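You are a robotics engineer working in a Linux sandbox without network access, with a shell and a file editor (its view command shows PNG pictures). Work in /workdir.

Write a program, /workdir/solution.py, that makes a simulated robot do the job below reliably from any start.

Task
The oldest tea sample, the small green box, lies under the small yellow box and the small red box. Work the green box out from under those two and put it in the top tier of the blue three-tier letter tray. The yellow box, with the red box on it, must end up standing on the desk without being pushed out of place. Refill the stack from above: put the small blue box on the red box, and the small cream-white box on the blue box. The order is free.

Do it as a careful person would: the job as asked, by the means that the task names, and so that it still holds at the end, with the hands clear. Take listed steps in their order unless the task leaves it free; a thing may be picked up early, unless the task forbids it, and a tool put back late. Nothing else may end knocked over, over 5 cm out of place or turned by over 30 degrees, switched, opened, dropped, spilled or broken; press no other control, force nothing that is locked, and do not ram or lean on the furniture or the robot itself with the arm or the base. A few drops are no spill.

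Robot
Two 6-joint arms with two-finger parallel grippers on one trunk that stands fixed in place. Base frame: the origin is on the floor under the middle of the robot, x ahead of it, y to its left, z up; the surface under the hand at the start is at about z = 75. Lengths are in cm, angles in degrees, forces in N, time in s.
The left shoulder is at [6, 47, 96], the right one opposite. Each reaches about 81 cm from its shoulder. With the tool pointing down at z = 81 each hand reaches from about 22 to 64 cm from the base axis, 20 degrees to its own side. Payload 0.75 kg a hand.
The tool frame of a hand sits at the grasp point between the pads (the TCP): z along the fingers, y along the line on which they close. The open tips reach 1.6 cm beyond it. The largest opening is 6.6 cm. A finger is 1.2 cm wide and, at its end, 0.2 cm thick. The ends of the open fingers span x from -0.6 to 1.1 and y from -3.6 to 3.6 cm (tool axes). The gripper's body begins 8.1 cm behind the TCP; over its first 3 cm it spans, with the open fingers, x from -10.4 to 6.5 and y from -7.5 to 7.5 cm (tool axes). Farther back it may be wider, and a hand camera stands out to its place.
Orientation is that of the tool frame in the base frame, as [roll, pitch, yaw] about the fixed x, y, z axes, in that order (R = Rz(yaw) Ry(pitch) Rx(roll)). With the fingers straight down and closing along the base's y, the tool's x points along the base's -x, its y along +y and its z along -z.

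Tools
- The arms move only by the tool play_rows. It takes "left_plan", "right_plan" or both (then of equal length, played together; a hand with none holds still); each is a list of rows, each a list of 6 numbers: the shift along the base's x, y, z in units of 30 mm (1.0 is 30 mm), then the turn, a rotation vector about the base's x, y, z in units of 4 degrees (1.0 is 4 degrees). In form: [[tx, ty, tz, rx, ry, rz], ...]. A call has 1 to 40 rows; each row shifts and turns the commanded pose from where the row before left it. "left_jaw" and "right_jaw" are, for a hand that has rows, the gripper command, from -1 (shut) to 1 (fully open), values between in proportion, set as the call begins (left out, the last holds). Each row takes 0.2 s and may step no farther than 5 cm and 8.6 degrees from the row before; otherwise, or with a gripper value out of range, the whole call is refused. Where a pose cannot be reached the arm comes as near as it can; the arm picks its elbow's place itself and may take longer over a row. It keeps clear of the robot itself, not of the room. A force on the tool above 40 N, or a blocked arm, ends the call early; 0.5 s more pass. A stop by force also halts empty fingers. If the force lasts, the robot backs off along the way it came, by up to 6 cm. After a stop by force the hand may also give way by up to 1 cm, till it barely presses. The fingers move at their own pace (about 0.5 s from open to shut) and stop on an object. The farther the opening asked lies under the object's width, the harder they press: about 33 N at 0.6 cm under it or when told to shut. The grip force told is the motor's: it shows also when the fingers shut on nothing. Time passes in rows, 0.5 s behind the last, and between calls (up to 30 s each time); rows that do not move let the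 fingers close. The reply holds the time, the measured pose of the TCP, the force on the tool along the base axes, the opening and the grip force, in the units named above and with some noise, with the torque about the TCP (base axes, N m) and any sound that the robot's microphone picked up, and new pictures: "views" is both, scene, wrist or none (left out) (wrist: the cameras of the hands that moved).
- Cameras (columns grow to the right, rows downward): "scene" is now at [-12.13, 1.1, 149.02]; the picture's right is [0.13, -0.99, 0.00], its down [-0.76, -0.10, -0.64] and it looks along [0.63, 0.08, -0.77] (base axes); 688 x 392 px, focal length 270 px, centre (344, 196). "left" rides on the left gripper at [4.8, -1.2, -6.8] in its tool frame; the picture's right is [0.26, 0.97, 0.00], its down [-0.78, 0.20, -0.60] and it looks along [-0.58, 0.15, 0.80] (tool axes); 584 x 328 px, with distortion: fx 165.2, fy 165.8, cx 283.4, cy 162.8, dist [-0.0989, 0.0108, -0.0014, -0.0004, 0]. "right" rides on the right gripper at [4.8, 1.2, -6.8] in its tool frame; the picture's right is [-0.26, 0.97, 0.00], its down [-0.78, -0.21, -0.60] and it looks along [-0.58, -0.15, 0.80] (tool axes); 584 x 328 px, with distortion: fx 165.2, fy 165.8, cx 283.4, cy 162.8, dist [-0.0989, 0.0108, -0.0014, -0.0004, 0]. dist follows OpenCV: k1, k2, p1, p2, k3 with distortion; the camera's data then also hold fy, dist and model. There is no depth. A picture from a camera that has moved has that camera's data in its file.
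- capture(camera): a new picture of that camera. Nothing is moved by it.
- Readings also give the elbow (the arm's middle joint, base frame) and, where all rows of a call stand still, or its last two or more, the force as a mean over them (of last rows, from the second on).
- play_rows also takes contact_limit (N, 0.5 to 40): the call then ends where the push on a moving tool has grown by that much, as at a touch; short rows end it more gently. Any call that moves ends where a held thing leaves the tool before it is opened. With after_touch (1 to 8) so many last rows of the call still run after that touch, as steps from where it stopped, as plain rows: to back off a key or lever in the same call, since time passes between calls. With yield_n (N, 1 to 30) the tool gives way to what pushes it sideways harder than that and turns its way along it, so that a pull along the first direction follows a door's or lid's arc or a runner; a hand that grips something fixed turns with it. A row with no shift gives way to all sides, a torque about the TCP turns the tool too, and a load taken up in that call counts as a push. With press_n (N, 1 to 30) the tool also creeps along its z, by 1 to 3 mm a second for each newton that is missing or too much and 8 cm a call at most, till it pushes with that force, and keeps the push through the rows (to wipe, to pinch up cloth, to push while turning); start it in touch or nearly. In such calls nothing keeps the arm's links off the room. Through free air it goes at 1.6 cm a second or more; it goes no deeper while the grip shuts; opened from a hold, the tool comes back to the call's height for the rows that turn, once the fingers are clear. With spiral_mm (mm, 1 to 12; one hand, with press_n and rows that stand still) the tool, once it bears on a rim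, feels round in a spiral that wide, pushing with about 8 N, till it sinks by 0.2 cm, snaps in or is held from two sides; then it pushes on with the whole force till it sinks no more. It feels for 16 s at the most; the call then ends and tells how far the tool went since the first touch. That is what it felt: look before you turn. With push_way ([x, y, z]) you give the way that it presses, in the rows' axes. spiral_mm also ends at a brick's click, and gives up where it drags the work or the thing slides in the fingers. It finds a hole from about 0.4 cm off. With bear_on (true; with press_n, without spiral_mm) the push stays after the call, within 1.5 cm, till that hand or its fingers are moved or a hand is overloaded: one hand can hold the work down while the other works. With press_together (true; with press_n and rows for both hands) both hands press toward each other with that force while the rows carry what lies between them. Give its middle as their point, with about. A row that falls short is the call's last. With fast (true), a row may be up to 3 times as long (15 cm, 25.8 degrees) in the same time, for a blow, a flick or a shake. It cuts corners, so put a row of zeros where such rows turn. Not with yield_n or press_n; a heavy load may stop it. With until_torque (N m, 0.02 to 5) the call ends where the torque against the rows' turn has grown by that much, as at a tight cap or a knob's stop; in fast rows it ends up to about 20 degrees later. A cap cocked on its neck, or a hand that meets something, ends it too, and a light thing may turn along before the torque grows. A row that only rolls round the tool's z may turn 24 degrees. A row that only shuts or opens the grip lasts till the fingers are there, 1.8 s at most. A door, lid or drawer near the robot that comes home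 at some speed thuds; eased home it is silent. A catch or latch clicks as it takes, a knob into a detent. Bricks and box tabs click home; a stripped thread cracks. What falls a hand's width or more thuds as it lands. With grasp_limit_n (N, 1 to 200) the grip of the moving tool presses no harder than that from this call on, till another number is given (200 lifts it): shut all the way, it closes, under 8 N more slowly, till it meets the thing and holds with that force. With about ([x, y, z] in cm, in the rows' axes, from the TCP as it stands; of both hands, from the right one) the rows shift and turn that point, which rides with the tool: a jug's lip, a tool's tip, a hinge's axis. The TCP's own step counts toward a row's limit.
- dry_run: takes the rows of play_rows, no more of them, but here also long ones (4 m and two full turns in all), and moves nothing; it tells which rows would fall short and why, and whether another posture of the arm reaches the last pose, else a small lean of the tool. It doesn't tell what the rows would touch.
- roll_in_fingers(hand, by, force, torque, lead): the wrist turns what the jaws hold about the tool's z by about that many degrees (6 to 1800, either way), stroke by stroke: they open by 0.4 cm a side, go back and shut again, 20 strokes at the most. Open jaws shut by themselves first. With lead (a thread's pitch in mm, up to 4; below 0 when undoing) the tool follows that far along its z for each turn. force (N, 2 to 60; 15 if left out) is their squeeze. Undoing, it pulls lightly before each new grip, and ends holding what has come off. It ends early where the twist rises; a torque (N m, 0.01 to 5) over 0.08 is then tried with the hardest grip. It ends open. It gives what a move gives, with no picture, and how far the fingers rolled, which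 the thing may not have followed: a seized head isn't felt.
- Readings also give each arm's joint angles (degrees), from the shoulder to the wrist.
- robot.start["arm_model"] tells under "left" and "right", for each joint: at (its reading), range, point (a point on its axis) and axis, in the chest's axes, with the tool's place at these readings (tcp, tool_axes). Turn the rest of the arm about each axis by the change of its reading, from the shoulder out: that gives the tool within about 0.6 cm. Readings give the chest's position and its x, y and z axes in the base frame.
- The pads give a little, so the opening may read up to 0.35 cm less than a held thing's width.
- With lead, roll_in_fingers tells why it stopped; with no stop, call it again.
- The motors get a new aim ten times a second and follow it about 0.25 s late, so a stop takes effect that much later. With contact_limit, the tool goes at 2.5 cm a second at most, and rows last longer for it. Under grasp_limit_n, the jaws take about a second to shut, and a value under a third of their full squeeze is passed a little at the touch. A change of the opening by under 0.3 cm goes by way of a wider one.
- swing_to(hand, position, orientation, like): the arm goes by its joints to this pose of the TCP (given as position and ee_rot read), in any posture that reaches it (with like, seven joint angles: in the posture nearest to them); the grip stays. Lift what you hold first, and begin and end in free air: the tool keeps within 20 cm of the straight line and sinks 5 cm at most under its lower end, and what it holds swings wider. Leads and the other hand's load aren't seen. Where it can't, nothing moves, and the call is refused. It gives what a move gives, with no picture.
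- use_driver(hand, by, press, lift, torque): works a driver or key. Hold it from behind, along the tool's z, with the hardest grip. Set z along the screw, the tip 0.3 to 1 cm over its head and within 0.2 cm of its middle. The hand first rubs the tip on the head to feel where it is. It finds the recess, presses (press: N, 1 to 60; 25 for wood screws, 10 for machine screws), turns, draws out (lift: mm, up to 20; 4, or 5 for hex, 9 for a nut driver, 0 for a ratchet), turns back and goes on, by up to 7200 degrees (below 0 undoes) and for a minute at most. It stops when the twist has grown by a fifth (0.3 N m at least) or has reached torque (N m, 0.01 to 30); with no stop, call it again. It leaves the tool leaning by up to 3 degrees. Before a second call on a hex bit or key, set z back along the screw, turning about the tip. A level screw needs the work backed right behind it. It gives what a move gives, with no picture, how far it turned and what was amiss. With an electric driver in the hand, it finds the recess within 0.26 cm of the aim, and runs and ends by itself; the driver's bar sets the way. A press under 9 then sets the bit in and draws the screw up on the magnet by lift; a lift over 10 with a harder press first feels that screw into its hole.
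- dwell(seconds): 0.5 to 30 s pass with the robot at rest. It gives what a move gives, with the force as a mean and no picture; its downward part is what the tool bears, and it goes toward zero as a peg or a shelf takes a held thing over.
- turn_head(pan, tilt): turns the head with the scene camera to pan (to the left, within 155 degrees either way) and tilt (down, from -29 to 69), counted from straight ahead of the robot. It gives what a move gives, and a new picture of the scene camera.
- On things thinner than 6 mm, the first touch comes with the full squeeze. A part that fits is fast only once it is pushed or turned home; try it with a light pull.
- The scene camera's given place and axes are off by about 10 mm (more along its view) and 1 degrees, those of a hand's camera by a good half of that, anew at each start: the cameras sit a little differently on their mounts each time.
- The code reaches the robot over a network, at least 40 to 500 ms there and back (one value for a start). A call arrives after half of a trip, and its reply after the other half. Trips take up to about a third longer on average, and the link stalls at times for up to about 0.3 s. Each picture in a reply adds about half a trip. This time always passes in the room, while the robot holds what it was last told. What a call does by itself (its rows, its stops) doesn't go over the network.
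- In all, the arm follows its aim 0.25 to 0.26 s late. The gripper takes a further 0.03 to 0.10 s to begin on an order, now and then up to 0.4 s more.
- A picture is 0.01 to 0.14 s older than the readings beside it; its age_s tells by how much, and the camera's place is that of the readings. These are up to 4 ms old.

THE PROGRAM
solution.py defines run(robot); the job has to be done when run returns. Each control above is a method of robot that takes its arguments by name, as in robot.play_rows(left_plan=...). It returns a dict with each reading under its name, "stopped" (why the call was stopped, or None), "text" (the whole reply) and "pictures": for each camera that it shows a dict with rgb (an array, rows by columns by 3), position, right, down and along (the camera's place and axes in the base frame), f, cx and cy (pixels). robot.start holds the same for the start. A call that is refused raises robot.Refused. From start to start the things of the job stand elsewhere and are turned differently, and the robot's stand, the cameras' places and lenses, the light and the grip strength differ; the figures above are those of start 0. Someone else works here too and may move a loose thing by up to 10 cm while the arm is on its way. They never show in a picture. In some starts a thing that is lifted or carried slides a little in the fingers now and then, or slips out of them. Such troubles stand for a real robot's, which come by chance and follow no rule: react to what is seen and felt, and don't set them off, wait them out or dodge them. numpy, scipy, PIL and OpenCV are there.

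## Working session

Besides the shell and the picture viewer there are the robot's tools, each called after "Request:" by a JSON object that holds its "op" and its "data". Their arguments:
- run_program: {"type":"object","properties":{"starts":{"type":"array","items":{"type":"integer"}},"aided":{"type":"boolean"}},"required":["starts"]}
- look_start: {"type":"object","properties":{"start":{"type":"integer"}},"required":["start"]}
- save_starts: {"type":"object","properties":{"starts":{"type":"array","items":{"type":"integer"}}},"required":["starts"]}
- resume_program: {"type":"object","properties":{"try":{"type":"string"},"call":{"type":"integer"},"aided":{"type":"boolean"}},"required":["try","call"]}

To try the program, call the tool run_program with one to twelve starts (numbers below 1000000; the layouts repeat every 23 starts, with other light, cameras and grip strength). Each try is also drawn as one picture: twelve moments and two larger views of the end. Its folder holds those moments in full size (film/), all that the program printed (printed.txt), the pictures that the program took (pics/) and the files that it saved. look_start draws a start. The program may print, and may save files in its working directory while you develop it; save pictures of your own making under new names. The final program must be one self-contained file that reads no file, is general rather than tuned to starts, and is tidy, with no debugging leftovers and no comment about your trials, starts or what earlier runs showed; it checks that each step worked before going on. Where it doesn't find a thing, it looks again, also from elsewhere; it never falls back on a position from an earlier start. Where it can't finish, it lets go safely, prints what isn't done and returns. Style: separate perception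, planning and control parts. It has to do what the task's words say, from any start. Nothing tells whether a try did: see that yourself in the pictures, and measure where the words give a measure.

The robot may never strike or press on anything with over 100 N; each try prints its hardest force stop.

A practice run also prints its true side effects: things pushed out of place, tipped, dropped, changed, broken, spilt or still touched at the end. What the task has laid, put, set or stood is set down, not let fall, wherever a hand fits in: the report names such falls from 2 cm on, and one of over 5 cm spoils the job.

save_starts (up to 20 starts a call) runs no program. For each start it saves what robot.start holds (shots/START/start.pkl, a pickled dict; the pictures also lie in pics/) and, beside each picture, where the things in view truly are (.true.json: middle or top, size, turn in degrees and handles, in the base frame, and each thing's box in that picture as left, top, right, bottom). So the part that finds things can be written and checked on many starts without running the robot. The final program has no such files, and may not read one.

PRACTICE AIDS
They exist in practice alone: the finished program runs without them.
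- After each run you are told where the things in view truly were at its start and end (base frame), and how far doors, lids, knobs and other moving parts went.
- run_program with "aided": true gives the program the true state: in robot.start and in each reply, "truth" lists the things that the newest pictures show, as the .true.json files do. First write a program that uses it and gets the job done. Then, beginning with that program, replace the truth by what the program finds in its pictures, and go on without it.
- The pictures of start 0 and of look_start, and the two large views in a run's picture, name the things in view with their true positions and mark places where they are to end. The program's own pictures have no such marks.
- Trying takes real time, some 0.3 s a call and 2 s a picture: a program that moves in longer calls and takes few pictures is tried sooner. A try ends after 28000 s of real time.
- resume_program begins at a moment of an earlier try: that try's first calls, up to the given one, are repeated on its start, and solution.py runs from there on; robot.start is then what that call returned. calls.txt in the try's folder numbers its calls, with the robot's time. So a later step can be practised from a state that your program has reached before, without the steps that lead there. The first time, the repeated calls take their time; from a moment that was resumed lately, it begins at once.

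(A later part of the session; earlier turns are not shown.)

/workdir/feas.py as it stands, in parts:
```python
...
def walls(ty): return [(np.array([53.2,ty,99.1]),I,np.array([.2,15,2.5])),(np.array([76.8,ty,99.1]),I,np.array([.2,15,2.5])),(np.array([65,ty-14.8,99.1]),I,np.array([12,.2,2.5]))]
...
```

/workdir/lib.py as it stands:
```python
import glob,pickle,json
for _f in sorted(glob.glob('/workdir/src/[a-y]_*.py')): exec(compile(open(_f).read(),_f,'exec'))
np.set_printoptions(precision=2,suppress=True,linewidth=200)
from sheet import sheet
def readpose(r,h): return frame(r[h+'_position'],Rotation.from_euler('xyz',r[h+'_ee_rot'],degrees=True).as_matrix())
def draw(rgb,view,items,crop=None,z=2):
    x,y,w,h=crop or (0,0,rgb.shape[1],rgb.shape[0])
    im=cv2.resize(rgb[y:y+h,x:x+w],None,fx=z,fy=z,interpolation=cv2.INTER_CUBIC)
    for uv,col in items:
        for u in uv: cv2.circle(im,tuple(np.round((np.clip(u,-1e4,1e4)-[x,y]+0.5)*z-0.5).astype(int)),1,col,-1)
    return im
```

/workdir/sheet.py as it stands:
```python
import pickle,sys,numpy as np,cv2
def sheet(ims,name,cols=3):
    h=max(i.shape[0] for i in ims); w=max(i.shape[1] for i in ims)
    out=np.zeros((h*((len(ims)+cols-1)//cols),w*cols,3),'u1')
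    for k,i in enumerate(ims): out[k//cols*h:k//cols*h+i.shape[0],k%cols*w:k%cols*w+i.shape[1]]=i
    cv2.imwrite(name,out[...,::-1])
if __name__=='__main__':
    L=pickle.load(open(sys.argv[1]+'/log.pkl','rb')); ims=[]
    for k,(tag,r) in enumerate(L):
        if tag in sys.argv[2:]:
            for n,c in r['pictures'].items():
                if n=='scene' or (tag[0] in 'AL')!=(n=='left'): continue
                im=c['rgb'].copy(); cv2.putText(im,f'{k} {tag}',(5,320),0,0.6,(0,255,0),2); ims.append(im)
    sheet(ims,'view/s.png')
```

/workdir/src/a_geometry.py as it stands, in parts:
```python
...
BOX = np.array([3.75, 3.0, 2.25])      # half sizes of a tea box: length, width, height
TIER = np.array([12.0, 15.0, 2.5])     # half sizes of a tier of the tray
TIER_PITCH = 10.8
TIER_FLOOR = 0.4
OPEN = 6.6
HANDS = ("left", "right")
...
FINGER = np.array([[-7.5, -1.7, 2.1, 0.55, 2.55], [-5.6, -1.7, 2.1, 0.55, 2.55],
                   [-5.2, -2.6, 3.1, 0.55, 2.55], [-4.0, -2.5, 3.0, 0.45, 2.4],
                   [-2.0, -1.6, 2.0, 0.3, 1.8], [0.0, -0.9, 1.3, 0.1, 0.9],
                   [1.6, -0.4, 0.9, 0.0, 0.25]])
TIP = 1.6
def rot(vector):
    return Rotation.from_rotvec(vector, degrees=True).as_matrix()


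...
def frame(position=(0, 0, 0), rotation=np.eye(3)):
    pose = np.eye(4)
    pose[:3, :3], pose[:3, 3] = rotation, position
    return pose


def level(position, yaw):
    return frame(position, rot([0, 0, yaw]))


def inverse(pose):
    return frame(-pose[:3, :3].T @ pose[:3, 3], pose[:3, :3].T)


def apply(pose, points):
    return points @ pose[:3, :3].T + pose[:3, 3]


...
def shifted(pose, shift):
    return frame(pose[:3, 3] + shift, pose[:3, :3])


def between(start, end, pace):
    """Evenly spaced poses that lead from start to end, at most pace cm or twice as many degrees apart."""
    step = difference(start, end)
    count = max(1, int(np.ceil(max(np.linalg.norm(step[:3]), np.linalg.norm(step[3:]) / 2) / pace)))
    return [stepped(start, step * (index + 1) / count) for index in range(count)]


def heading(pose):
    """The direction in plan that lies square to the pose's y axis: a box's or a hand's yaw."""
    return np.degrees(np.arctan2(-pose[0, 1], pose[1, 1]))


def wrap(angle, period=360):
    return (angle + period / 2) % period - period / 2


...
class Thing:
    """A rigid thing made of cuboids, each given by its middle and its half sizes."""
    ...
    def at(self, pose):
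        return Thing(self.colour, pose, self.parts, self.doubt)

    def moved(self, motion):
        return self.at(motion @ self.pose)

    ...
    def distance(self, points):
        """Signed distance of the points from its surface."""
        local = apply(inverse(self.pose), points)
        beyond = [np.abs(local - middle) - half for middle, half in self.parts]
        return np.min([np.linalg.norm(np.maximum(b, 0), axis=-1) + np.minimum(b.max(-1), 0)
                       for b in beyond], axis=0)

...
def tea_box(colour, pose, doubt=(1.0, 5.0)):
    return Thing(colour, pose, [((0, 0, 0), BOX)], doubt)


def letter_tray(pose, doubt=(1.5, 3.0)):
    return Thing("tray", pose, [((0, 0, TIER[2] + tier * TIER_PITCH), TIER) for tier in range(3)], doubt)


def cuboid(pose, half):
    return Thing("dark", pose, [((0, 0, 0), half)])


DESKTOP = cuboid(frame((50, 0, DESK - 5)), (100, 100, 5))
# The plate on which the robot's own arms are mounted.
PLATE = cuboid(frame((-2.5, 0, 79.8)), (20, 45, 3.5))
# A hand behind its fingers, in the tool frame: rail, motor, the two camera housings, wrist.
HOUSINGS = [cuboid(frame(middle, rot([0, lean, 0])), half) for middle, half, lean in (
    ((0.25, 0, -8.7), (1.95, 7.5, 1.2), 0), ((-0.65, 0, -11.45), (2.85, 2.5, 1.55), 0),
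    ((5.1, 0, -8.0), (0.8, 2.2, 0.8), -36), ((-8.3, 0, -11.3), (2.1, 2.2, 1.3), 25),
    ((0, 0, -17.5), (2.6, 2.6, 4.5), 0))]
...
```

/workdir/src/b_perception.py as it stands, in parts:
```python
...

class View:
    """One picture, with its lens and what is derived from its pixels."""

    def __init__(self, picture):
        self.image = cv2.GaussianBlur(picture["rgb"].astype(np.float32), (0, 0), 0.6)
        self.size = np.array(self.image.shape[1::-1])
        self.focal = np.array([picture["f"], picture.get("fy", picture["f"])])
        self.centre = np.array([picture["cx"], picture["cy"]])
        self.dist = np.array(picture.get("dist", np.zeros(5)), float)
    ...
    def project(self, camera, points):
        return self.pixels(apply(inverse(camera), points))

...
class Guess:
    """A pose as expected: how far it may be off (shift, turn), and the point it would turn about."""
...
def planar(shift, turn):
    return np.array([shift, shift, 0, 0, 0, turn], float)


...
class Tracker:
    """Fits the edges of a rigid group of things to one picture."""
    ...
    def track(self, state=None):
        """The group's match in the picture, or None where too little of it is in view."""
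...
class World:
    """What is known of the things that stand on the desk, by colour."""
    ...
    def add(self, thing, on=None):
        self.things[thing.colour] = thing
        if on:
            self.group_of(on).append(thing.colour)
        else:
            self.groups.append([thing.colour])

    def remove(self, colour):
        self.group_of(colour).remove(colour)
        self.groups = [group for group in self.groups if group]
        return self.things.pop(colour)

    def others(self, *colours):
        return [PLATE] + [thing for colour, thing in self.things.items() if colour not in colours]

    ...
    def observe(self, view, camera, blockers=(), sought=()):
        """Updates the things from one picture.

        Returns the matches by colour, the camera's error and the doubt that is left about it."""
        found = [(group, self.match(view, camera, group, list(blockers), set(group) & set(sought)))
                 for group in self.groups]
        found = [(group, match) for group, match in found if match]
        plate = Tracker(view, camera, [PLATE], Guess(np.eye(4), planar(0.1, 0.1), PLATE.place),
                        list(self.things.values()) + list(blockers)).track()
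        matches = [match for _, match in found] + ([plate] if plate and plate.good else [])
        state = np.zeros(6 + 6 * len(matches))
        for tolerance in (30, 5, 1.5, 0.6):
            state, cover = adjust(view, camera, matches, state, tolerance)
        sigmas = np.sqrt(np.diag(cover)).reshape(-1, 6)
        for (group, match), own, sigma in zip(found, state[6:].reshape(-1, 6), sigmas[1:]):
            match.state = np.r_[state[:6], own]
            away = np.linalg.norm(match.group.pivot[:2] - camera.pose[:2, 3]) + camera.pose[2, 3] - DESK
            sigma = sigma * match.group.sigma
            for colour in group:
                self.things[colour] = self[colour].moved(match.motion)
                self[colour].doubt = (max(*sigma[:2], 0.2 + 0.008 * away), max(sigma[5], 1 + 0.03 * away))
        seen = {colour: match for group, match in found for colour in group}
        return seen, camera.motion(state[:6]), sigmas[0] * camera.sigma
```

View /workdir/view/s.png

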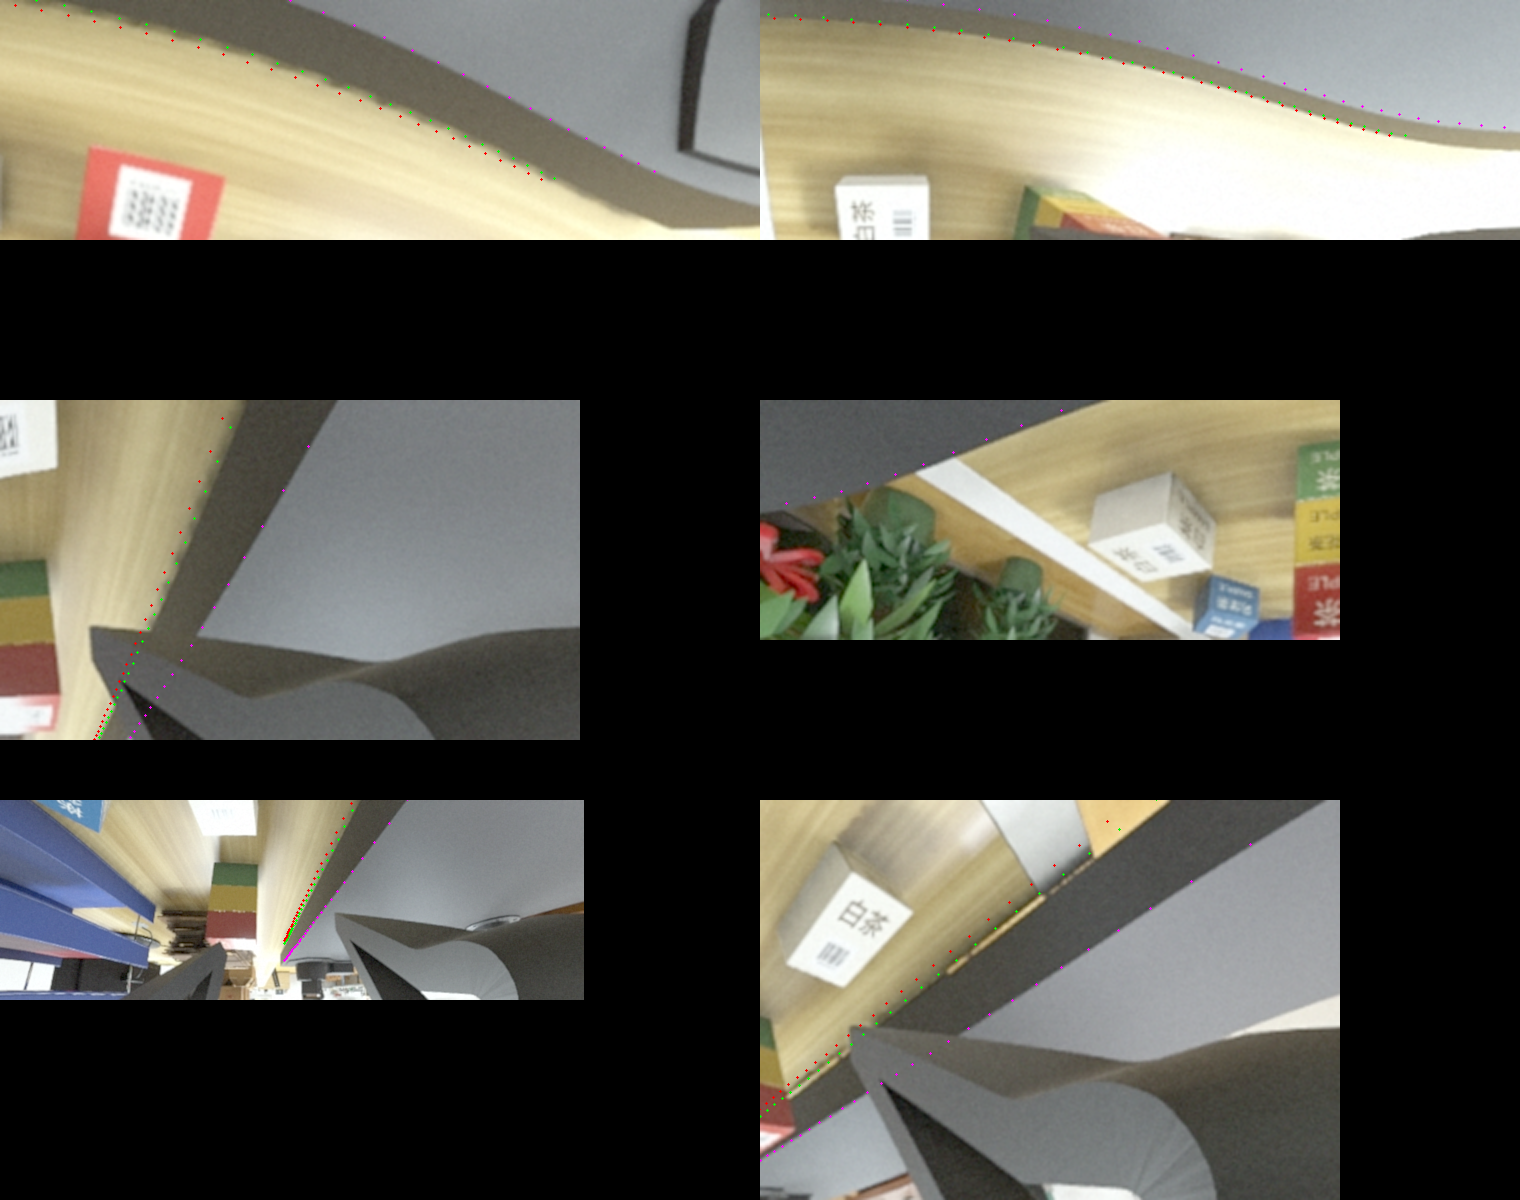

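```bash
cd /workdir && python3 - <<'E'
p='src/a_geometry.py'; s=open(p).read()
s=s.replace("PLATE = cuboid(frame((-2.5, 0, 79.8)), (20, 45, 3.5))","PLATE = cuboid(frame((-2.5, 0, 80.0)), (20, 48, 3.3))")
open(p,'w').write(s)
p='src/b_perception.py'; s=open(p).read()
s=s.replace('''class View:''','''class PlateFront(Thing):
    """The front edges of the robot's own plate: a landmark that every camera can see."""

    def edges(self, eye):
        points, along, outward = super().edges(eye)
        front = (points[:, 0] > self.place[0]) & (np.abs(along[:, 1]) > 0.9)
        return points[front], along[front], outward[front]


class View:''')
s=s.replace('''        plate = Tracker(view, camera, [PLATE], Guess(np.eye(4), planar(0.1, 0.1), PLATE.place),
                        list(self.things.values()) + list(blockers)).track()
''','''        plate = Tracker(view, camera, [PlateFront("dark", PLATE.pose, PLATE.parts)],
                        Guess(np.eye(4), planar(0.2, 0.2), PLATE.place),
                        list(self.things.values()) + list(blockers)).track()
''')
s=s.replace("return Thing(self.colour, pose, self.parts, self.doubt)","return type(self)(self.colour, pose, self.parts, self.doubt)")
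open(p,'w').write(s)
E
cat > src/c_planning.py <<'E'


# ======================================================================================
# Planning
# ======================================================================================

SHOULDER = {"left": np.array([6.0, 47.0, 96.0]), "right": np.array([6.0, -47.0, 96.0])}
UPPER_ARM, FOREARM, HAND_LENGTH = 30.6, 30.0, 20.0
LONGEST_REACH = 59.3        # from shoulder to wrist
RIM = 2 * TIER[2] - TIER_FLOOR


def tool(position, azimuth, tilt):
    """A hand's pose: fingers down, then swung forward by tilt towards the azimuth."""
    return frame(position, rot([0, 0, azimuth]) @ rot([0, 180 - tilt, 0]))


def shell(half, spacing=1.6):
    """Points on the surface of a cuboid."""
    axes = [np.linspace(-h, h, int(np.ceil(2 * h / spacing)) + 1) for h in half]
    points = np.stack(np.meshgrid(*axes), -1).reshape(-1, 3)
    return points[np.isclose(np.abs(points), half).any(1)]


def hand_points(opening=OPEN):
    """Points on a hand's surface, in the tool frame."""
    depths = np.linspace(FINGER[0, 0], TIP, 13)
    x0, x1, y0, y1 = (np.interp(depths, FINGER[:, 0], column) for column in FINGER.T[1:])
    fingers = [np.c_[x, side * (opening / 2 + y), depths]
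               for side in (-1, 1) for x in (x0, (x0 + x1) / 2, x1) for y in (y0, y1)]
    return np.vstack(fingers + [apply(part.pose, shell(part.parts[0][1])) for part in HOUSINGS])


HAND_POINTS, BOX_POINTS = hand_points(), shell(BOX)


def clearance(poses, points, obstacles):
    """For each pose, the least distance between the points that ride on it and the obstacles."""
    poses = np.asarray(poses)
    placed = points @ np.swapaxes(poses[..., :3, :3], -1, -2) + poses[..., None, :3, 3]
    return np.min([thing.distance(placed).min(-1) for thing in obstacles], axis=0)


def posture(side, poses):
    """For each pose: the arm's reach to spare (cm; negative also past a joint's stop) and the
    bend of its wrist (degrees; a nearly straight wrist is ill controlled)."""
    poses = np.asarray(poses)
    wrist = poses[:, :3, 3] - HAND_LENGTH * poses[:, :3, 2] - SHOULDER[side]
    span = np.linalg.norm(wrist, axis=1)
    inner = np.clip((span ** 2 + FOREARM ** 2 - UPPER_ARM ** 2) / (2 * span * FOREARM), -1, 1)
    forearm = Rotation.from_euler("ZY", np.c_[np.arctan2(wrist[:, 1], wrist[:, 0]),
                                              np.arccos(wrist[:, 2] / span) + np.arccos(inner)])
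    turn = forearm.inv().as_matrix() @ poses[:, :3, :3]
    bend = np.degrees(np.arccos(np.clip(turn[:, 2, 2], -1, 1)))
    roll = np.degrees(np.arctan2(turn[:, 1, 2], turn[:, 0, 2]))
    spin = np.degrees(np.arctan2(turn[:, 2, 1], -turn[:, 2, 0]))
    spare = [LONGEST_REACH - span, span - 22, (118 - bend) / 5, (140 - abs(roll)) / 5, (165 - abs(spin)) / 5]
    return np.min(spare, axis=0), bend


def room_cost(room, wanted=2.5, least=0.7):
    """Nothing where there is ample room, more as it gets tight, infinite where there is too little."""
    return np.where(room < least, np.inf, np.maximum(wanted - room, 0) ** 2)


def posture_cost(side, poses):
    spare, bend = posture(side, poses)
    return 0.4 * room_cost(spare, 1.5, 0) + (np.maximum(30 - bend, 0) / 15) ** 2


def route(side, start, goal, points, obstacles):
    """Waypoints from start to goal: up, across and down, no higher than clear passage needs."""
    best = None
    for rises in sorted(itertools.product((0, 3, 6, 10, 15), repeat=2), key=sum):
        over = [shifted(pose, (0, 0, rise)) for pose, rise in zip((start, goal), rises)]
        across = [over[0]] + between(*over, 2.0)
        tight = np.maximum(3.0 - clearance(across, points, obstacles), 0).max()
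        cost = tight ** 2 + 2 * max(0, -posture(side, across)[0].min()) + 0.02 * sum(rises)
        if best is None or cost < best[0]:
            best = cost, over + [goal]
        if best[0] < 0.02 * sum(rises) + 0.01:
            break
    return best[1]


def opened(tray):
    """The tray with its top tier as a floor and four walls."""
    floor = 2 * TIER_PITCH + TIER_FLOOR
    parts = [((0, 0, floor / 2), (*TIER[:2], floor / 2))]
    for axis, side in itertools.product((0, 1), (-1, 1)):
        middle, half = np.array([0, 0, floor + RIM / 2]), np.array([*TIER[:2], RIM / 2])
        middle[axis], half[axis] = side * (TIER[axis] - 0.2), 0.2
        parts.append((middle, half))
    return Thing(tray.colour, tray.pose, parts)


@dataclass
class Goal:
    """Where a box may be set down: its poses relative to a thing of the world, and their costs."""
    base: str
    poses: np.ndarray
    hovers: np.ndarray      # the box's pose before each set-down
    costs: np.ndarray


def on_box(base):
    """On top of a box, in line with it as far as the arm allows."""
    turns = np.array([0, -8, 8, -16, 16, -24, 24])
    poses = [level((0, 0, 2 * BOX[2]), flip + turn) for flip in (0, 180) for turn in turns]
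    return Goal(base, np.array(poses), np.array([shifted(pose, (0, 0, 3.0)) for pose in poses]),
                np.tile(np.abs(turns) / 8, 2))


def in_tray():
    """On the floor of the top tier. Far out, the box may touch down with its far edge first."""
    floor = 2 * TIER_PITCH + TIER_FLOOR
    places = np.stack(np.meshgrid(np.arange(-8, 8.1), np.arange(-11, 11.1), [0]), -1).reshape(-1, 3)
    poses, hovers, costs = [], [], []
    for yaw, pitch in itertools.product(range(0, 360, 10), (0, 5, 10)):
        turn = rot([0, 0, yaw]) @ rot([0, pitch, 0])
        extent = np.abs(turn) @ BOX
        cost = room_cost((TIER[:2] - 0.4 - extent[:2] - np.abs(places[:, :2])).min(1), least=1.2)
        for place, own in zip(places[np.isfinite(cost)], cost[np.isfinite(cost)]):
            poses.append(frame(place + (0, 0, floor + extent[2]), turn))
            costs.append(own + (pitch / 9) ** 2)
            hovers.append(poses[-1].copy())
        for hover in hovers[len(hovers) - np.isfinite(cost).sum():]:
            hover[:3, :3], hover[2, 3] = rot([0, 0, yaw]), floor + RIM + BOX[2] + 2.0
    return Goal("tray", np.array(poses), np.array(hovers), np.array(costs))


def obstacles_of(world, *but):
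    return [DESKTOP] + [opened(thing) if thing.colour == "tray" else thing for thing in world.others(*but)]


def plan_set_down(side, grip, goal, world, colour):
    """The cheapest of the goal's poses for a box held so: its cost and its index."""
    base = world[goal.base].pose
    hands, hovers = (base @ poses @ inverse(grip) for poses in (goal.poses, goal.hovers))
    bounds = goal.costs + np.maximum(posture_cost(side, hands), posture_cost(side, hovers))
    obstacles = obstacles_of(world, colour, *([] if goal.base == "tray" else [goal.base]))
    order = np.argsort(bounds)[:min(1200, np.isfinite(bounds).sum())]
    best = np.inf, None
    for chunk in (order[first:first + 60] for first in range(0, len(order), 60)):
        if bounds[chunk[0]] > best[0] - 0.15:
            break
        costs = bounds[chunk] + room_cost(clearance(hands[chunk], HAND_POINTS, obstacles), wanted=2.2)
        if costs.min() < best[0]:
            best = costs.min(), chunk[costs.argmin()]
    return best


@dataclass
class Grasp:
    """A way to take a box: the hand's pose in the box's frame, and the way it backs out."""
    side: str
    hand: np.ndarray
    way_out: np.ndarray
    cost: float = 0.0

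    def pose(self, box, distance=0.0):
        return box.pose @ shifted(self.hand, distance * self.way_out)

    def entry(self):
        """How far out the fingertips stand just clear of the box's top."""
        return (BOX[2] + 0.7 - apply(self.hand, HAND_POINTS)[:, 2].min()) / self.way_out[2]


def plan_grasp(world, colour, goal):
    """The cheapest grasp by which a box can be both taken and set down at the goal, or None."""
    box, obstacles = world[colour], obstacles_of(world, colour)[1:]
    options = []
    for flip, tilt, back, up in itertools.product((0, 180), range(-20, 51, 10), (-1, 0.5, 1.5, 2.2), (0.7, 1.4)):
        turn = level((0, 0, 0), flip)
        lean = np.radians(tilt / 2)
        grasp = Grasp("", turn @ tool((-back, 0, up), 0, tilt), apply(turn, np.array([-np.sin(lean), 0, np.cos(lean)])))
        path = [grasp.pose(box, distance) for distance in (0, 3, 7)]
        own = (room_cost(clearance(path, HAND_POINTS, obstacles).min()) + (abs(tilt - 35) / 40) ** 2
               + 0.1 * (back - np.sin(np.radians(tilt))) ** 2 + 0.3 * (up - 0.7))
        for side in HANDS:
            cost = own + posture_cost(side, path).max()
            options.append((cost, Grasp(side, grasp.hand, grasp.way_out, cost), (side, tilt, back, up)))
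    best, set_downs = None, {}
    for cost, grasp, key in sorted(options, key=lambda option: option[0]):
        if not cost < (best.cost - 0.1 if best else np.inf):
            break
        if key not in set_downs:
            grip = inverse(tool((-key[2], 0, key[3]), 0, key[1]))
            set_downs[key] = plan_set_down(grasp.side, grip, goal, world, colour)[0]
        grasp.cost += set_downs[key]
        if grasp.cost < (best.cost if best else np.inf):
            best = grasp
    return best
E
cat > truthw.py <<'E'
from lib import *
def true_world(i,done=()):
    T=json.load(open(f'shots/{i}/pics/000_scene.true.json'))['things']
    for n in('left','right'): T+=json.load(open(f'shots/{i}/pics/000_{n}.true.json'))['things']
    tb=sorted({(*t['centre'],wrap(t['yaw']+90,180)) for t in T if t['name'].startswith('tea')})
    sy=[t[1] for t in tb if t[2]>85][0]
    st=sorted([t for t in tb if t[:2]==(32,sy)],key=lambda t:t[2]); lo=sorted([t for t in tb if t[:2]!=(32,sy)],key=lambda t:-t[0])
    s=pickle.load(open(f'shots/{i}/start.pkl','rb')); v=View(s['pictures']['scene'])
    def blue(t): c=v.project(v.stated,np.array(t[:3])).astype(int); return -v.pure['blue'][c[1]-12:c[1]+12,c[0]-12:c[0]+12].sum()
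    lo.sort(key=blue); W=World()
    for c,t,on in zip(('green','yellow','red','blue','white'),st+lo,(None,'green','green',None,None)): W.add(tea_box(c,level(np.array(t[:3])+(0,0,.05),t[3]),(.6,2)),on)
    W.add(letter_tray(frame(np.r_[[t['top'][:2] for t in T if 'tier' in t['name']][0],75]),(.6,2))); return W
E
cat > t_plan.py <<'E'
from truthw import *
import time
t0=time.time(); TR=in_tray(); print(len(TR.poses),time.time()-t0)
def desc(P): return '(%.1f %.1f %.1f az%.0f t%.0f)'%(*P[:3,3],heading(P),np.degrees(np.arcsin(P[2,0]*-1)))
for i in range(23):
    W=true_world(i); g=W.remove('green'); out=[]
    for c in('yellow','red'): W.things[c]=W[c].moved(frame((0,0,-4.5)))
    if i in(0,2):
        for t in (44,47,50):
            grip=inverse(tool((-2.5,0,1.75),0,t)); t0=time.time(); c,k=plan_set_down('right',grip,TR,W,'green'); Hn=W['tray'].pose@TR.poses[k]@inverse(grip)
            print('tray',t,c,desc(W['tray'].pose@TR.poses[k]),desc(Hn),TR.costs[k],posture('right',[Hn]),clearance(Hn,HAND_POINTS,obstacles_of(W)),time.time()-t0)
    for c,base in(('blue','red'),('white','blue')):
        t0=time.time(); goal=on_box(base); gr=plan_grasp(W,c,goal)
        s=f'{c} {W[c].place[:2]} {heading(W[c].pose):.0f} '
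        if gr:
            flip=level((0,0,0),heading(gr.hand)); k=plan_set_down(gr.side,inverse(gr.hand)@flip,goal,W,c)[1]
            s+=f'{gr.side} {gr.cost:.1f} {desc(gr.pose(W[c]))} cl{clearance(gr.pose(W[c]),HAND_POINTS,obstacles_of(W,c)[1:]):.1f} put{wrap(heading(goal.poses[k])):.0f}'
        out.append(s+' %.1fs'%(time.time()-t0)); b=W.remove(c); W.add(b.at(shifted(W[base].pose,(0,0,4.5))),base)
    print(i,*out,sep=' | ')
E
time python3 t_plan.py; python3 t_obs.py runs/005_start4 | cut -c1-110
```

```text
23156 0.24396371841430664
3 head scene [ 0.7  -0.17  0.85  0.16 -0.25 -0.23] [0.21 0.42 0.21] g s0.70 n72 [-0.2  0.1 -0.3] b s1.00 n43 [
4 A104 left [-0.23  0.63  1.   -1.98  3.71 -4.41] [0.23 0.31 0.23] g s0.94 n34 [-0.2 -0.2  0.4] w s1.00 n43 [-
5 A96 left [-0.07  0.44  1.   -2.42  4.97 -2.31] [0.34 0.32 0.77] g s0.97 n35 [-0.1 -0.2  0.9] w s1.00 n49 [-0
6 A92 scene [ 0.73  0.06  0.91 -0.01 -0.22 -0.29] [0.22 0.44 0.21] g s0.70 n72 [-0.2  0.1  0.3] b s0.98 n42 [-
6 A92 left [ 0.07  0.45  0.95 -2.45  5.49 -1.82] [0.32 0.32 0.77] g s0.97 n31 [ 0.  -0.1  0.9] w s1.00 n50 [-0
8 Ltray left [-0.3   0.57  0.34 -1.26  3.69 -2.35] [0.36 0.32 0.77] b s0.92 n43 [ 0.1 -0.2 -0.7] w s0.98 n48 [
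9 Ltray2 left [-0.08  0.27  0.05 -0.65  2.67 -1.01] [0.44 0.45 1.37] t s0.99 n170 [ 0.1 -0.3  1.2] 0.2
11 survey right [-0.5   0.    0.2   2.5   2.04 -0.05] [0.31 0.37 0.77] b s0.90 n43 [ 0.1 -0.  -0.3] w s1.00 n4
12 hi right [ 0.31 -0.05  0.72  3.58  1.35 -0.2 ] [0.21 0.29 0.39] g s0.96 n110 [0.2 0.2 0.5] b s1.00 n17 [ 0.
13 mid right [ 0.52 -0.22  0.47  3.48  1.82 -0.17] [0.21 0.3  0.48] g s0.95 n108 [ 0.2 -0.1  0.5] b s0.84 n16 
14 lo right [ 0.25 -0.15  0.74  3.25  1.63 -0.42] [0.36 0.37 1.07] g s0.96 n109 [-0.2  0.2  0.7] b s0.84 n16 [
16 hi right [-0.34 -0.29  0.53  2.25  1.79 -0.36] [0.18 0.28 0.26] g s0.90 n96 [-0.2 -0.3  0.8] b s0.90 n19 [ 
17 mid right [ 0.15 -0.34  0.61  1.38  2.   -0.69] [0.18 0.27 0.28] g s0.95 n94 [-0.1 -0.4  0.5] b s1.00 n27 [
18 lo right [-0.17 -0.12  0.43  2.37  1.39 -0.78] [0.28 0.3  0.71] g s0.93 n91 [-0.5  0.2  0.9] b s0.97 n31 [-
21 B14 right [-0.27 -0.49 -0.72 -0.58  3.13 -0.24] [0.17 0.29 0.27] g s0.90 n86 [-0.2 -0.   0.2] b s0.85 n36 [
22 B8 right [-0.24 -0.4  -0.66 -0.31  3.15 -1.24] [0.28 0.33 0.67] g s0.92 n86 [-0.2  0.1 -0.4] b s0.69 n29 [-
23 B5 scene [ 0.41 -0.21  0.89  0.18 -0.17 -0.52] [0.37 0.64 0.56] b s0.96 n42 [-0.5 -0.3 -0.1] w s0.63 n28 [-
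23 B5 right [-0.19 -0.3  -0.7  -0.33  3.06 -2.05] [0.29 0.32 0.68] g s0.88 n76 [-0.1  0.1 -1. ] b s0.77 n26 [-
26 plat right [ 0.42 -0.31  0.64  2.43  1.07 -2.19] [0.18 0.31 0.28] g s0.85 n87 [-0.1 -0.1 -1.5] w s0.95 n20 
28 Rtray right [-0.82 -0.32  0.03  2.14  2.19  0.43] [0.44 0.49 1.18] t s0.86 n139 [ 0.8  0.3 -0. ] 0.2
29 Rtray2 right [-0.93 -0.61 -0.14  1.98  1.56 -1.18] [0.44 0.49 1.21] t s0.89 n144 [0.9 0.6 0.2] 0.2Traceback (most recent call last):
  File "/workdir/t_plan.py", line 11, in <module>
    print('tray',t,c,desc(W['tray'].pose@TR.poses[k]),desc(Hn),TR.costs[k],posture('right',[Hn]),clearance(Hn,HAND_POINTS,obstacles_of(W)),time.time()-t0)
                     ~~~~^^^^^^^^^^^^^^^^^^^^^^^^^^^^
  File "/workdir/t_plan.py", line 4, in desc
    def desc(P): return '(%.1f %.1f %.1f az%.0f t%.0f)'%(*P[:3,3],heading(P),np.degrees(np.arcsin(P[2,0]*-1)))
                                                                  ~~~~~~~^^^
  File "/workdir/src/a_geometry.py", line 89, in heading
    return np.degrees(np.arctan2(-pose[0, 1], pose[1, 1]))
                                              ~~~~^^^^^^
IndexError: index 1 is out of bounds for axis 0 with size 1

real	0m0.782s
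user	0m0.938s
sys	0m0.040s
```

```bash
cd /workdir && python3 - <<'E'
s=open('t_plan.py').read()
s=s.replace("; Hn=W['tray'].pose@TR.poses[k]@inverse(grip)","\n            if k is None: print('tray',t,None); continue\n            Hn=W['tray'].pose@TR.poses[k]@inverse(grip)")
s=s.replace("    for c,base in((","""        W.add(g.at(level((36,-3+W['tray'].place[1],77.25),0))); keep={c:W.remove(c) for c in('blue','white')}
        for yaw in (0,30,-30):
          for xy in ((40,-6),(42,5),(30,-8)):
            W.things['green']=g.at(level((xy[0],xy[1]+W['tray'].place[1],77.25),yaw)); t0=time.time(); gr=plan_grasp(W,'green',TR)
            if gr is None: print('regrasp',xy,yaw,None); continue
            grip=inverse(gr.hand)@level((0,0,0),heading(gr.hand)); c,k=plan_set_down(gr.side,grip,TR,W,'green'); Hn=W['tray'].pose@TR.poses[k]@inverse(grip)
            print('regrasp',xy,yaw,gr.side,round(gr.cost,2),desc(gr.pose(W['green'])),round(c,2),desc(W['tray'].pose@TR.poses[k]),posture(gr.side,[Hn]),clearance(Hn,HAND_POINTS,obstacles_of(W,'green')).round(1),round(time.time()-t0,1))
        W.remove('green'); [W.add(t) for t in keep.values()]
    for c,base in((""")
open('t_plan.py','w').write(s)
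E
time python3 t_plan.py
```

```text
23156 0.2527496814727783
tray 44 None
tray 47 4.599148944026997 (60.0 -5.5 99.9 az20 t10) (58.0 -6.2 102.0 az20 t37) 1.8175282469918042 (array([0.31]), array([64.33])) 0.7124543301598484 0.1014094352722168
tray 50 3.159993142914063 (61.0 -4.5 99.9 az30 t10) (59.1 -5.6 102.0 az30 t40) 1.234567901234568 (array([0.61]), array([57.38])) 0.930323732647325 0.14571475982666016
regrasp (40, -6) 0 None
regrasp (42, 5) 0 None
regrasp (30, -8) 0 left 3.53 (31.0 -5.5 78.7 az-0 t50) 2.59 (59.0 9.5 99.6 az-0 t5) (array([1.28]), array([60.76])) 1.2 4.9
regrasp (40, -6) 30 None
regrasp (42, 5) 30 None
regrasp (30, -8) 30 None
regrasp (40, -6) -30 None
regrasp (42, 5) -30 None
regrasp (30, -8) -30 None
0 | blue [37.3 -4.8] 36 right 1.4 (38.1 -4.2 78.7 az36 t20) cl1.6 put0 0.2s | white [ 38.6 -14.8] 13 right 0.1 (38.1 -14.9 78.0 az13 t40) cl9.6 put0 0.2s
1 | blue [40.9 -6.6] -38 right 0.3 (41.7 -7.2 78.0 az-38 t20) cl3.0 put0 0.2s | white [24.1 -8.7] 21 right 0.4 (24.6 -8.5 78.0 az-159 t20) cl2.7 put0 0.2s
tray 44 1.5374074726355405 (62.0 -9.5 99.6 az10 t5) (59.7 -9.9 101.5 az10 t39) 0.308641975308642 (array([1.26]), array([61.14])) 1.3178608355474837 0.17788958549499512
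tray 47 1.2473893696630376 (64.0 -7.5 99.6 az30 t5) (62.0 -8.7 101.5 az30 t42) 0.308641975308642 (array([1.1]), array([52.38])) 1.466540922398389 0.2332761287689209
tray 50 1.2272262849439275 (64.0 -6.5 99.6 az40 t5) (62.2 -8.0 101.5 az40 t45) 0.308641975308642 (array([1.5]), array([47.59])) 1.3151106262402883 0.3152477741241455
regrasp (40, -6) 0 None
regrasp (42, 5) 0 None
regrasp (30, -8) 0 right 3.53 (31.0 -10.5 78.7 az-0 t50) 2.59 (59.0 -9.5 99.6 az-0 t5) (array([1.28]), array([60.76])) 1.2 3.6
regrasp (40, -6) 30 right 2.16 (38.7 -9.2 78.0 az30 t50) 1.85 (62.0 -9.5 99.2 az-0 t-0) (array([2.52]), array([53.76])) 1.1 3.7
regrasp (42, 5) 30 None
regrasp (30, -8) 30 right 3.71 (30.9 -10.0 78.7 az30 t50) 2.59 (59.0 -9.5 99.6 az-0 t5) (array([1.28]), array([60.76])) 1.2 2.5
regrasp (40, -6) -30 None
regrasp (42, 5) -30 None
regrasp (30, -8) -30 right 2.0 (30.4 -10.8 78.0 az150 t50) 1.85 (61.0 -9.5 99.2 az-0 t-0) (array([2.52]), array([53.76])) 1.1 4.1
2 | blue [ 29.  -11.6] 79 right 0.5 (29.2 -10.6 78.0 az79 t10) cl3.2 put0 0.2s | white [ 31.7 -22.3] -69 right 0.0 (31.5 -21.8 78.0 az-69 t30) cl4.9 put0 0.2s
3 | blue [44.5 -4.5] -21 right 0.2 (44.0 -4.3 78.0 az-21 t20) cl2.2 put0 0.2s | white [ 26.2 -18.3] 15 right 0.0 (26.7 -18.2 78.0 az-165 t30) cl7.2 put0 0.2s
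4 | blue [ 46.4 -11.2] -45 right 0.0 (46.0 -10.8 78.0 az-45 t30) cl2.8 put0 0.2s | white [ 31.6 -10.1] -86 right 0.0 (31.6 -10.6 78.0 az94 t40) cl7.0 put0 0.2s
5 | blue [47.5 -4.5] -82  0.2s | white [ 22.6 -16.2] -18 right 0.0 (23.1 -16.4 78.0 az162 t30) cl3.4 put0 0.2s
6 | blue [36.7 -9.2] 14 right 0.1 (36.2 -9.3 78.0 az14 t20) cl2.7 put0 0.2s | white [ 25.9 -14. ] 37 right 1.7 (26.3 -13.7 78.7 az-143 t20) cl4.7 put0 0.2s
7 | blue [44.  0.] -90 right 1.0 (44.0 -0.5 78.0 az90 t30) cl1.5 put0 0.2s | white [23.3 -7.6] 47 left 1.5 (23.6 -7.2 78.0 az-133 t20) cl1.3 put0 0.2s
8 | blue [ 35.7 -14.1] 46 right 0.7 (34.7 -15.2 78.0 az46 t10) cl3.8 put0 0.2s | white [23.9 -8.8] 51 left 0.6 (24.8 -7.6 78.0 az-129 t20) cl2.3 put0 0.2s
9 | blue [ 42.3 -17.9] 38 right 0.4 (41.9 -18.2 78.0 az38 t10) cl3.0 put0 0.2s | white [ 22.6 -12.5] 67  0.2s
10 | blue [40.6 -8.9] -79 right 0.0 (40.7 -9.4 78.0 az101 t30) cl4.0 put0 0.2s | white [23.5 -5.8] 66  0.2s
11 | blue [ 50.  -18.1] -18 right 0.1 (48.6 -17.6 78.0 az-18 t40) cl2.8 put0 0.2s | white [38.  -3.6] 68 right 0.4 (37.4 -5.0 78.0 az68 t20) cl2.8 put0 0.2s
12 | blue [41.6 -9.3] 43 right 0.2 (41.2 -9.6 78.0 az43 t20) cl3.1 put0 0.2s | white [ 24.3 -15.9] 73 left 0.8 (24.7 -14.5 78.7 az-107 t30) cl1.8 put0 0.2s
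13 | blue [ 38.7 -10.8] -52 left 0.0 (38.4 -10.4 78.0 az-52 t30) cl4.4 put0 0.2s | white [ 23.1 -17.8] -43 right 0.0 (23.5 -18.1 78.0 az137 t40) cl2.5 put0 0.2s
14 | blue [ 41.2 -13.4] -9 right 0.0 (40.7 -13.3 78.0 az-9 t30) cl3.9 put0 0.2s | white [ 23.2 -13.4] 31 right 0.2 (23.6 -13.1 78.0 az-149 t30) cl3.1 put0 0.2s
15 | blue [42.2 -5.7] 81 right 0.0 (42.1 -6.2 78.0 az81 t30) cl3.8 put0 0.2s | white [ 25.8 -13.1] -54 right 0.0 (26.1 -13.5 78.0 az126 t30) cl3.9 put0 0.2s
16 | blue [ 39.9 -10.5] 59 right 0.4 (40.4 -9.6 78.0 az59 t20) cl2.4 put0 0.2s | white [ 29.5 -14.9] -15 right 0.0 (30.0 -15.0 78.0 az165 t30) cl10.1 put0 0.2s
17 | blue [ 46.8 -14.2] -46 right 0.0 (46.5 -13.8 78.0 az-46 t40) cl2.9 put0 0.2s | white [29.8 -4.8] -41 right 0.0 (30.2 -5.1 78.0 az139 t30) cl3.6 put0 0.2s
18 | blue [43.9 -5.2] -0 right 0.1 (43.4 -5.2 78.0 az-0 t20) cl3.0 put0 0.2s | white [ 23.9 -13.6] 69 left 0.6 (24.7 -11.5 78.7 az-111 t40) cl2.2 put0 0.2s
19 | blue [43.4 -4.1] -55 left 0.3 (44.0 -4.9 78.0 az-55 t20) cl2.4 put0 0.2s | white [ 22.  -18.4] 13 right 0.0 (22.5 -18.3 78.0 az-167 t30) cl3.1 put0 0.2s
20 | blue [46.8  3. ] 34 right 0.9 (46.4 2.7 78.7 az34 t30) cl1.7 put0 0.2s | white [22.4 -3.1] -83  0.2s
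21 | blue [ 38.6 -18.5] -61 right 0.0 (38.8 -18.9 78.0 az119 t30) cl5.6 put0 0.2s | white [ 28.6 -10.5] 5 right 0.6 (28.1 -10.5 78.7 az5 t20) cl2.0 put0 0.2s
22 | blue [ 40.2 -15.7] -62 right 0.0 (40.4 -16.1 78.0 az118 t30) cl5.3 put0 0.2s | white [ 28.6 -11.1] 39 right 0.9 (28.2 -11.4 78.0 az39 t20) cl2.6 put0 0.2s
real	0m52.315s
user	0m52.041s
sys	0m0.194s
```

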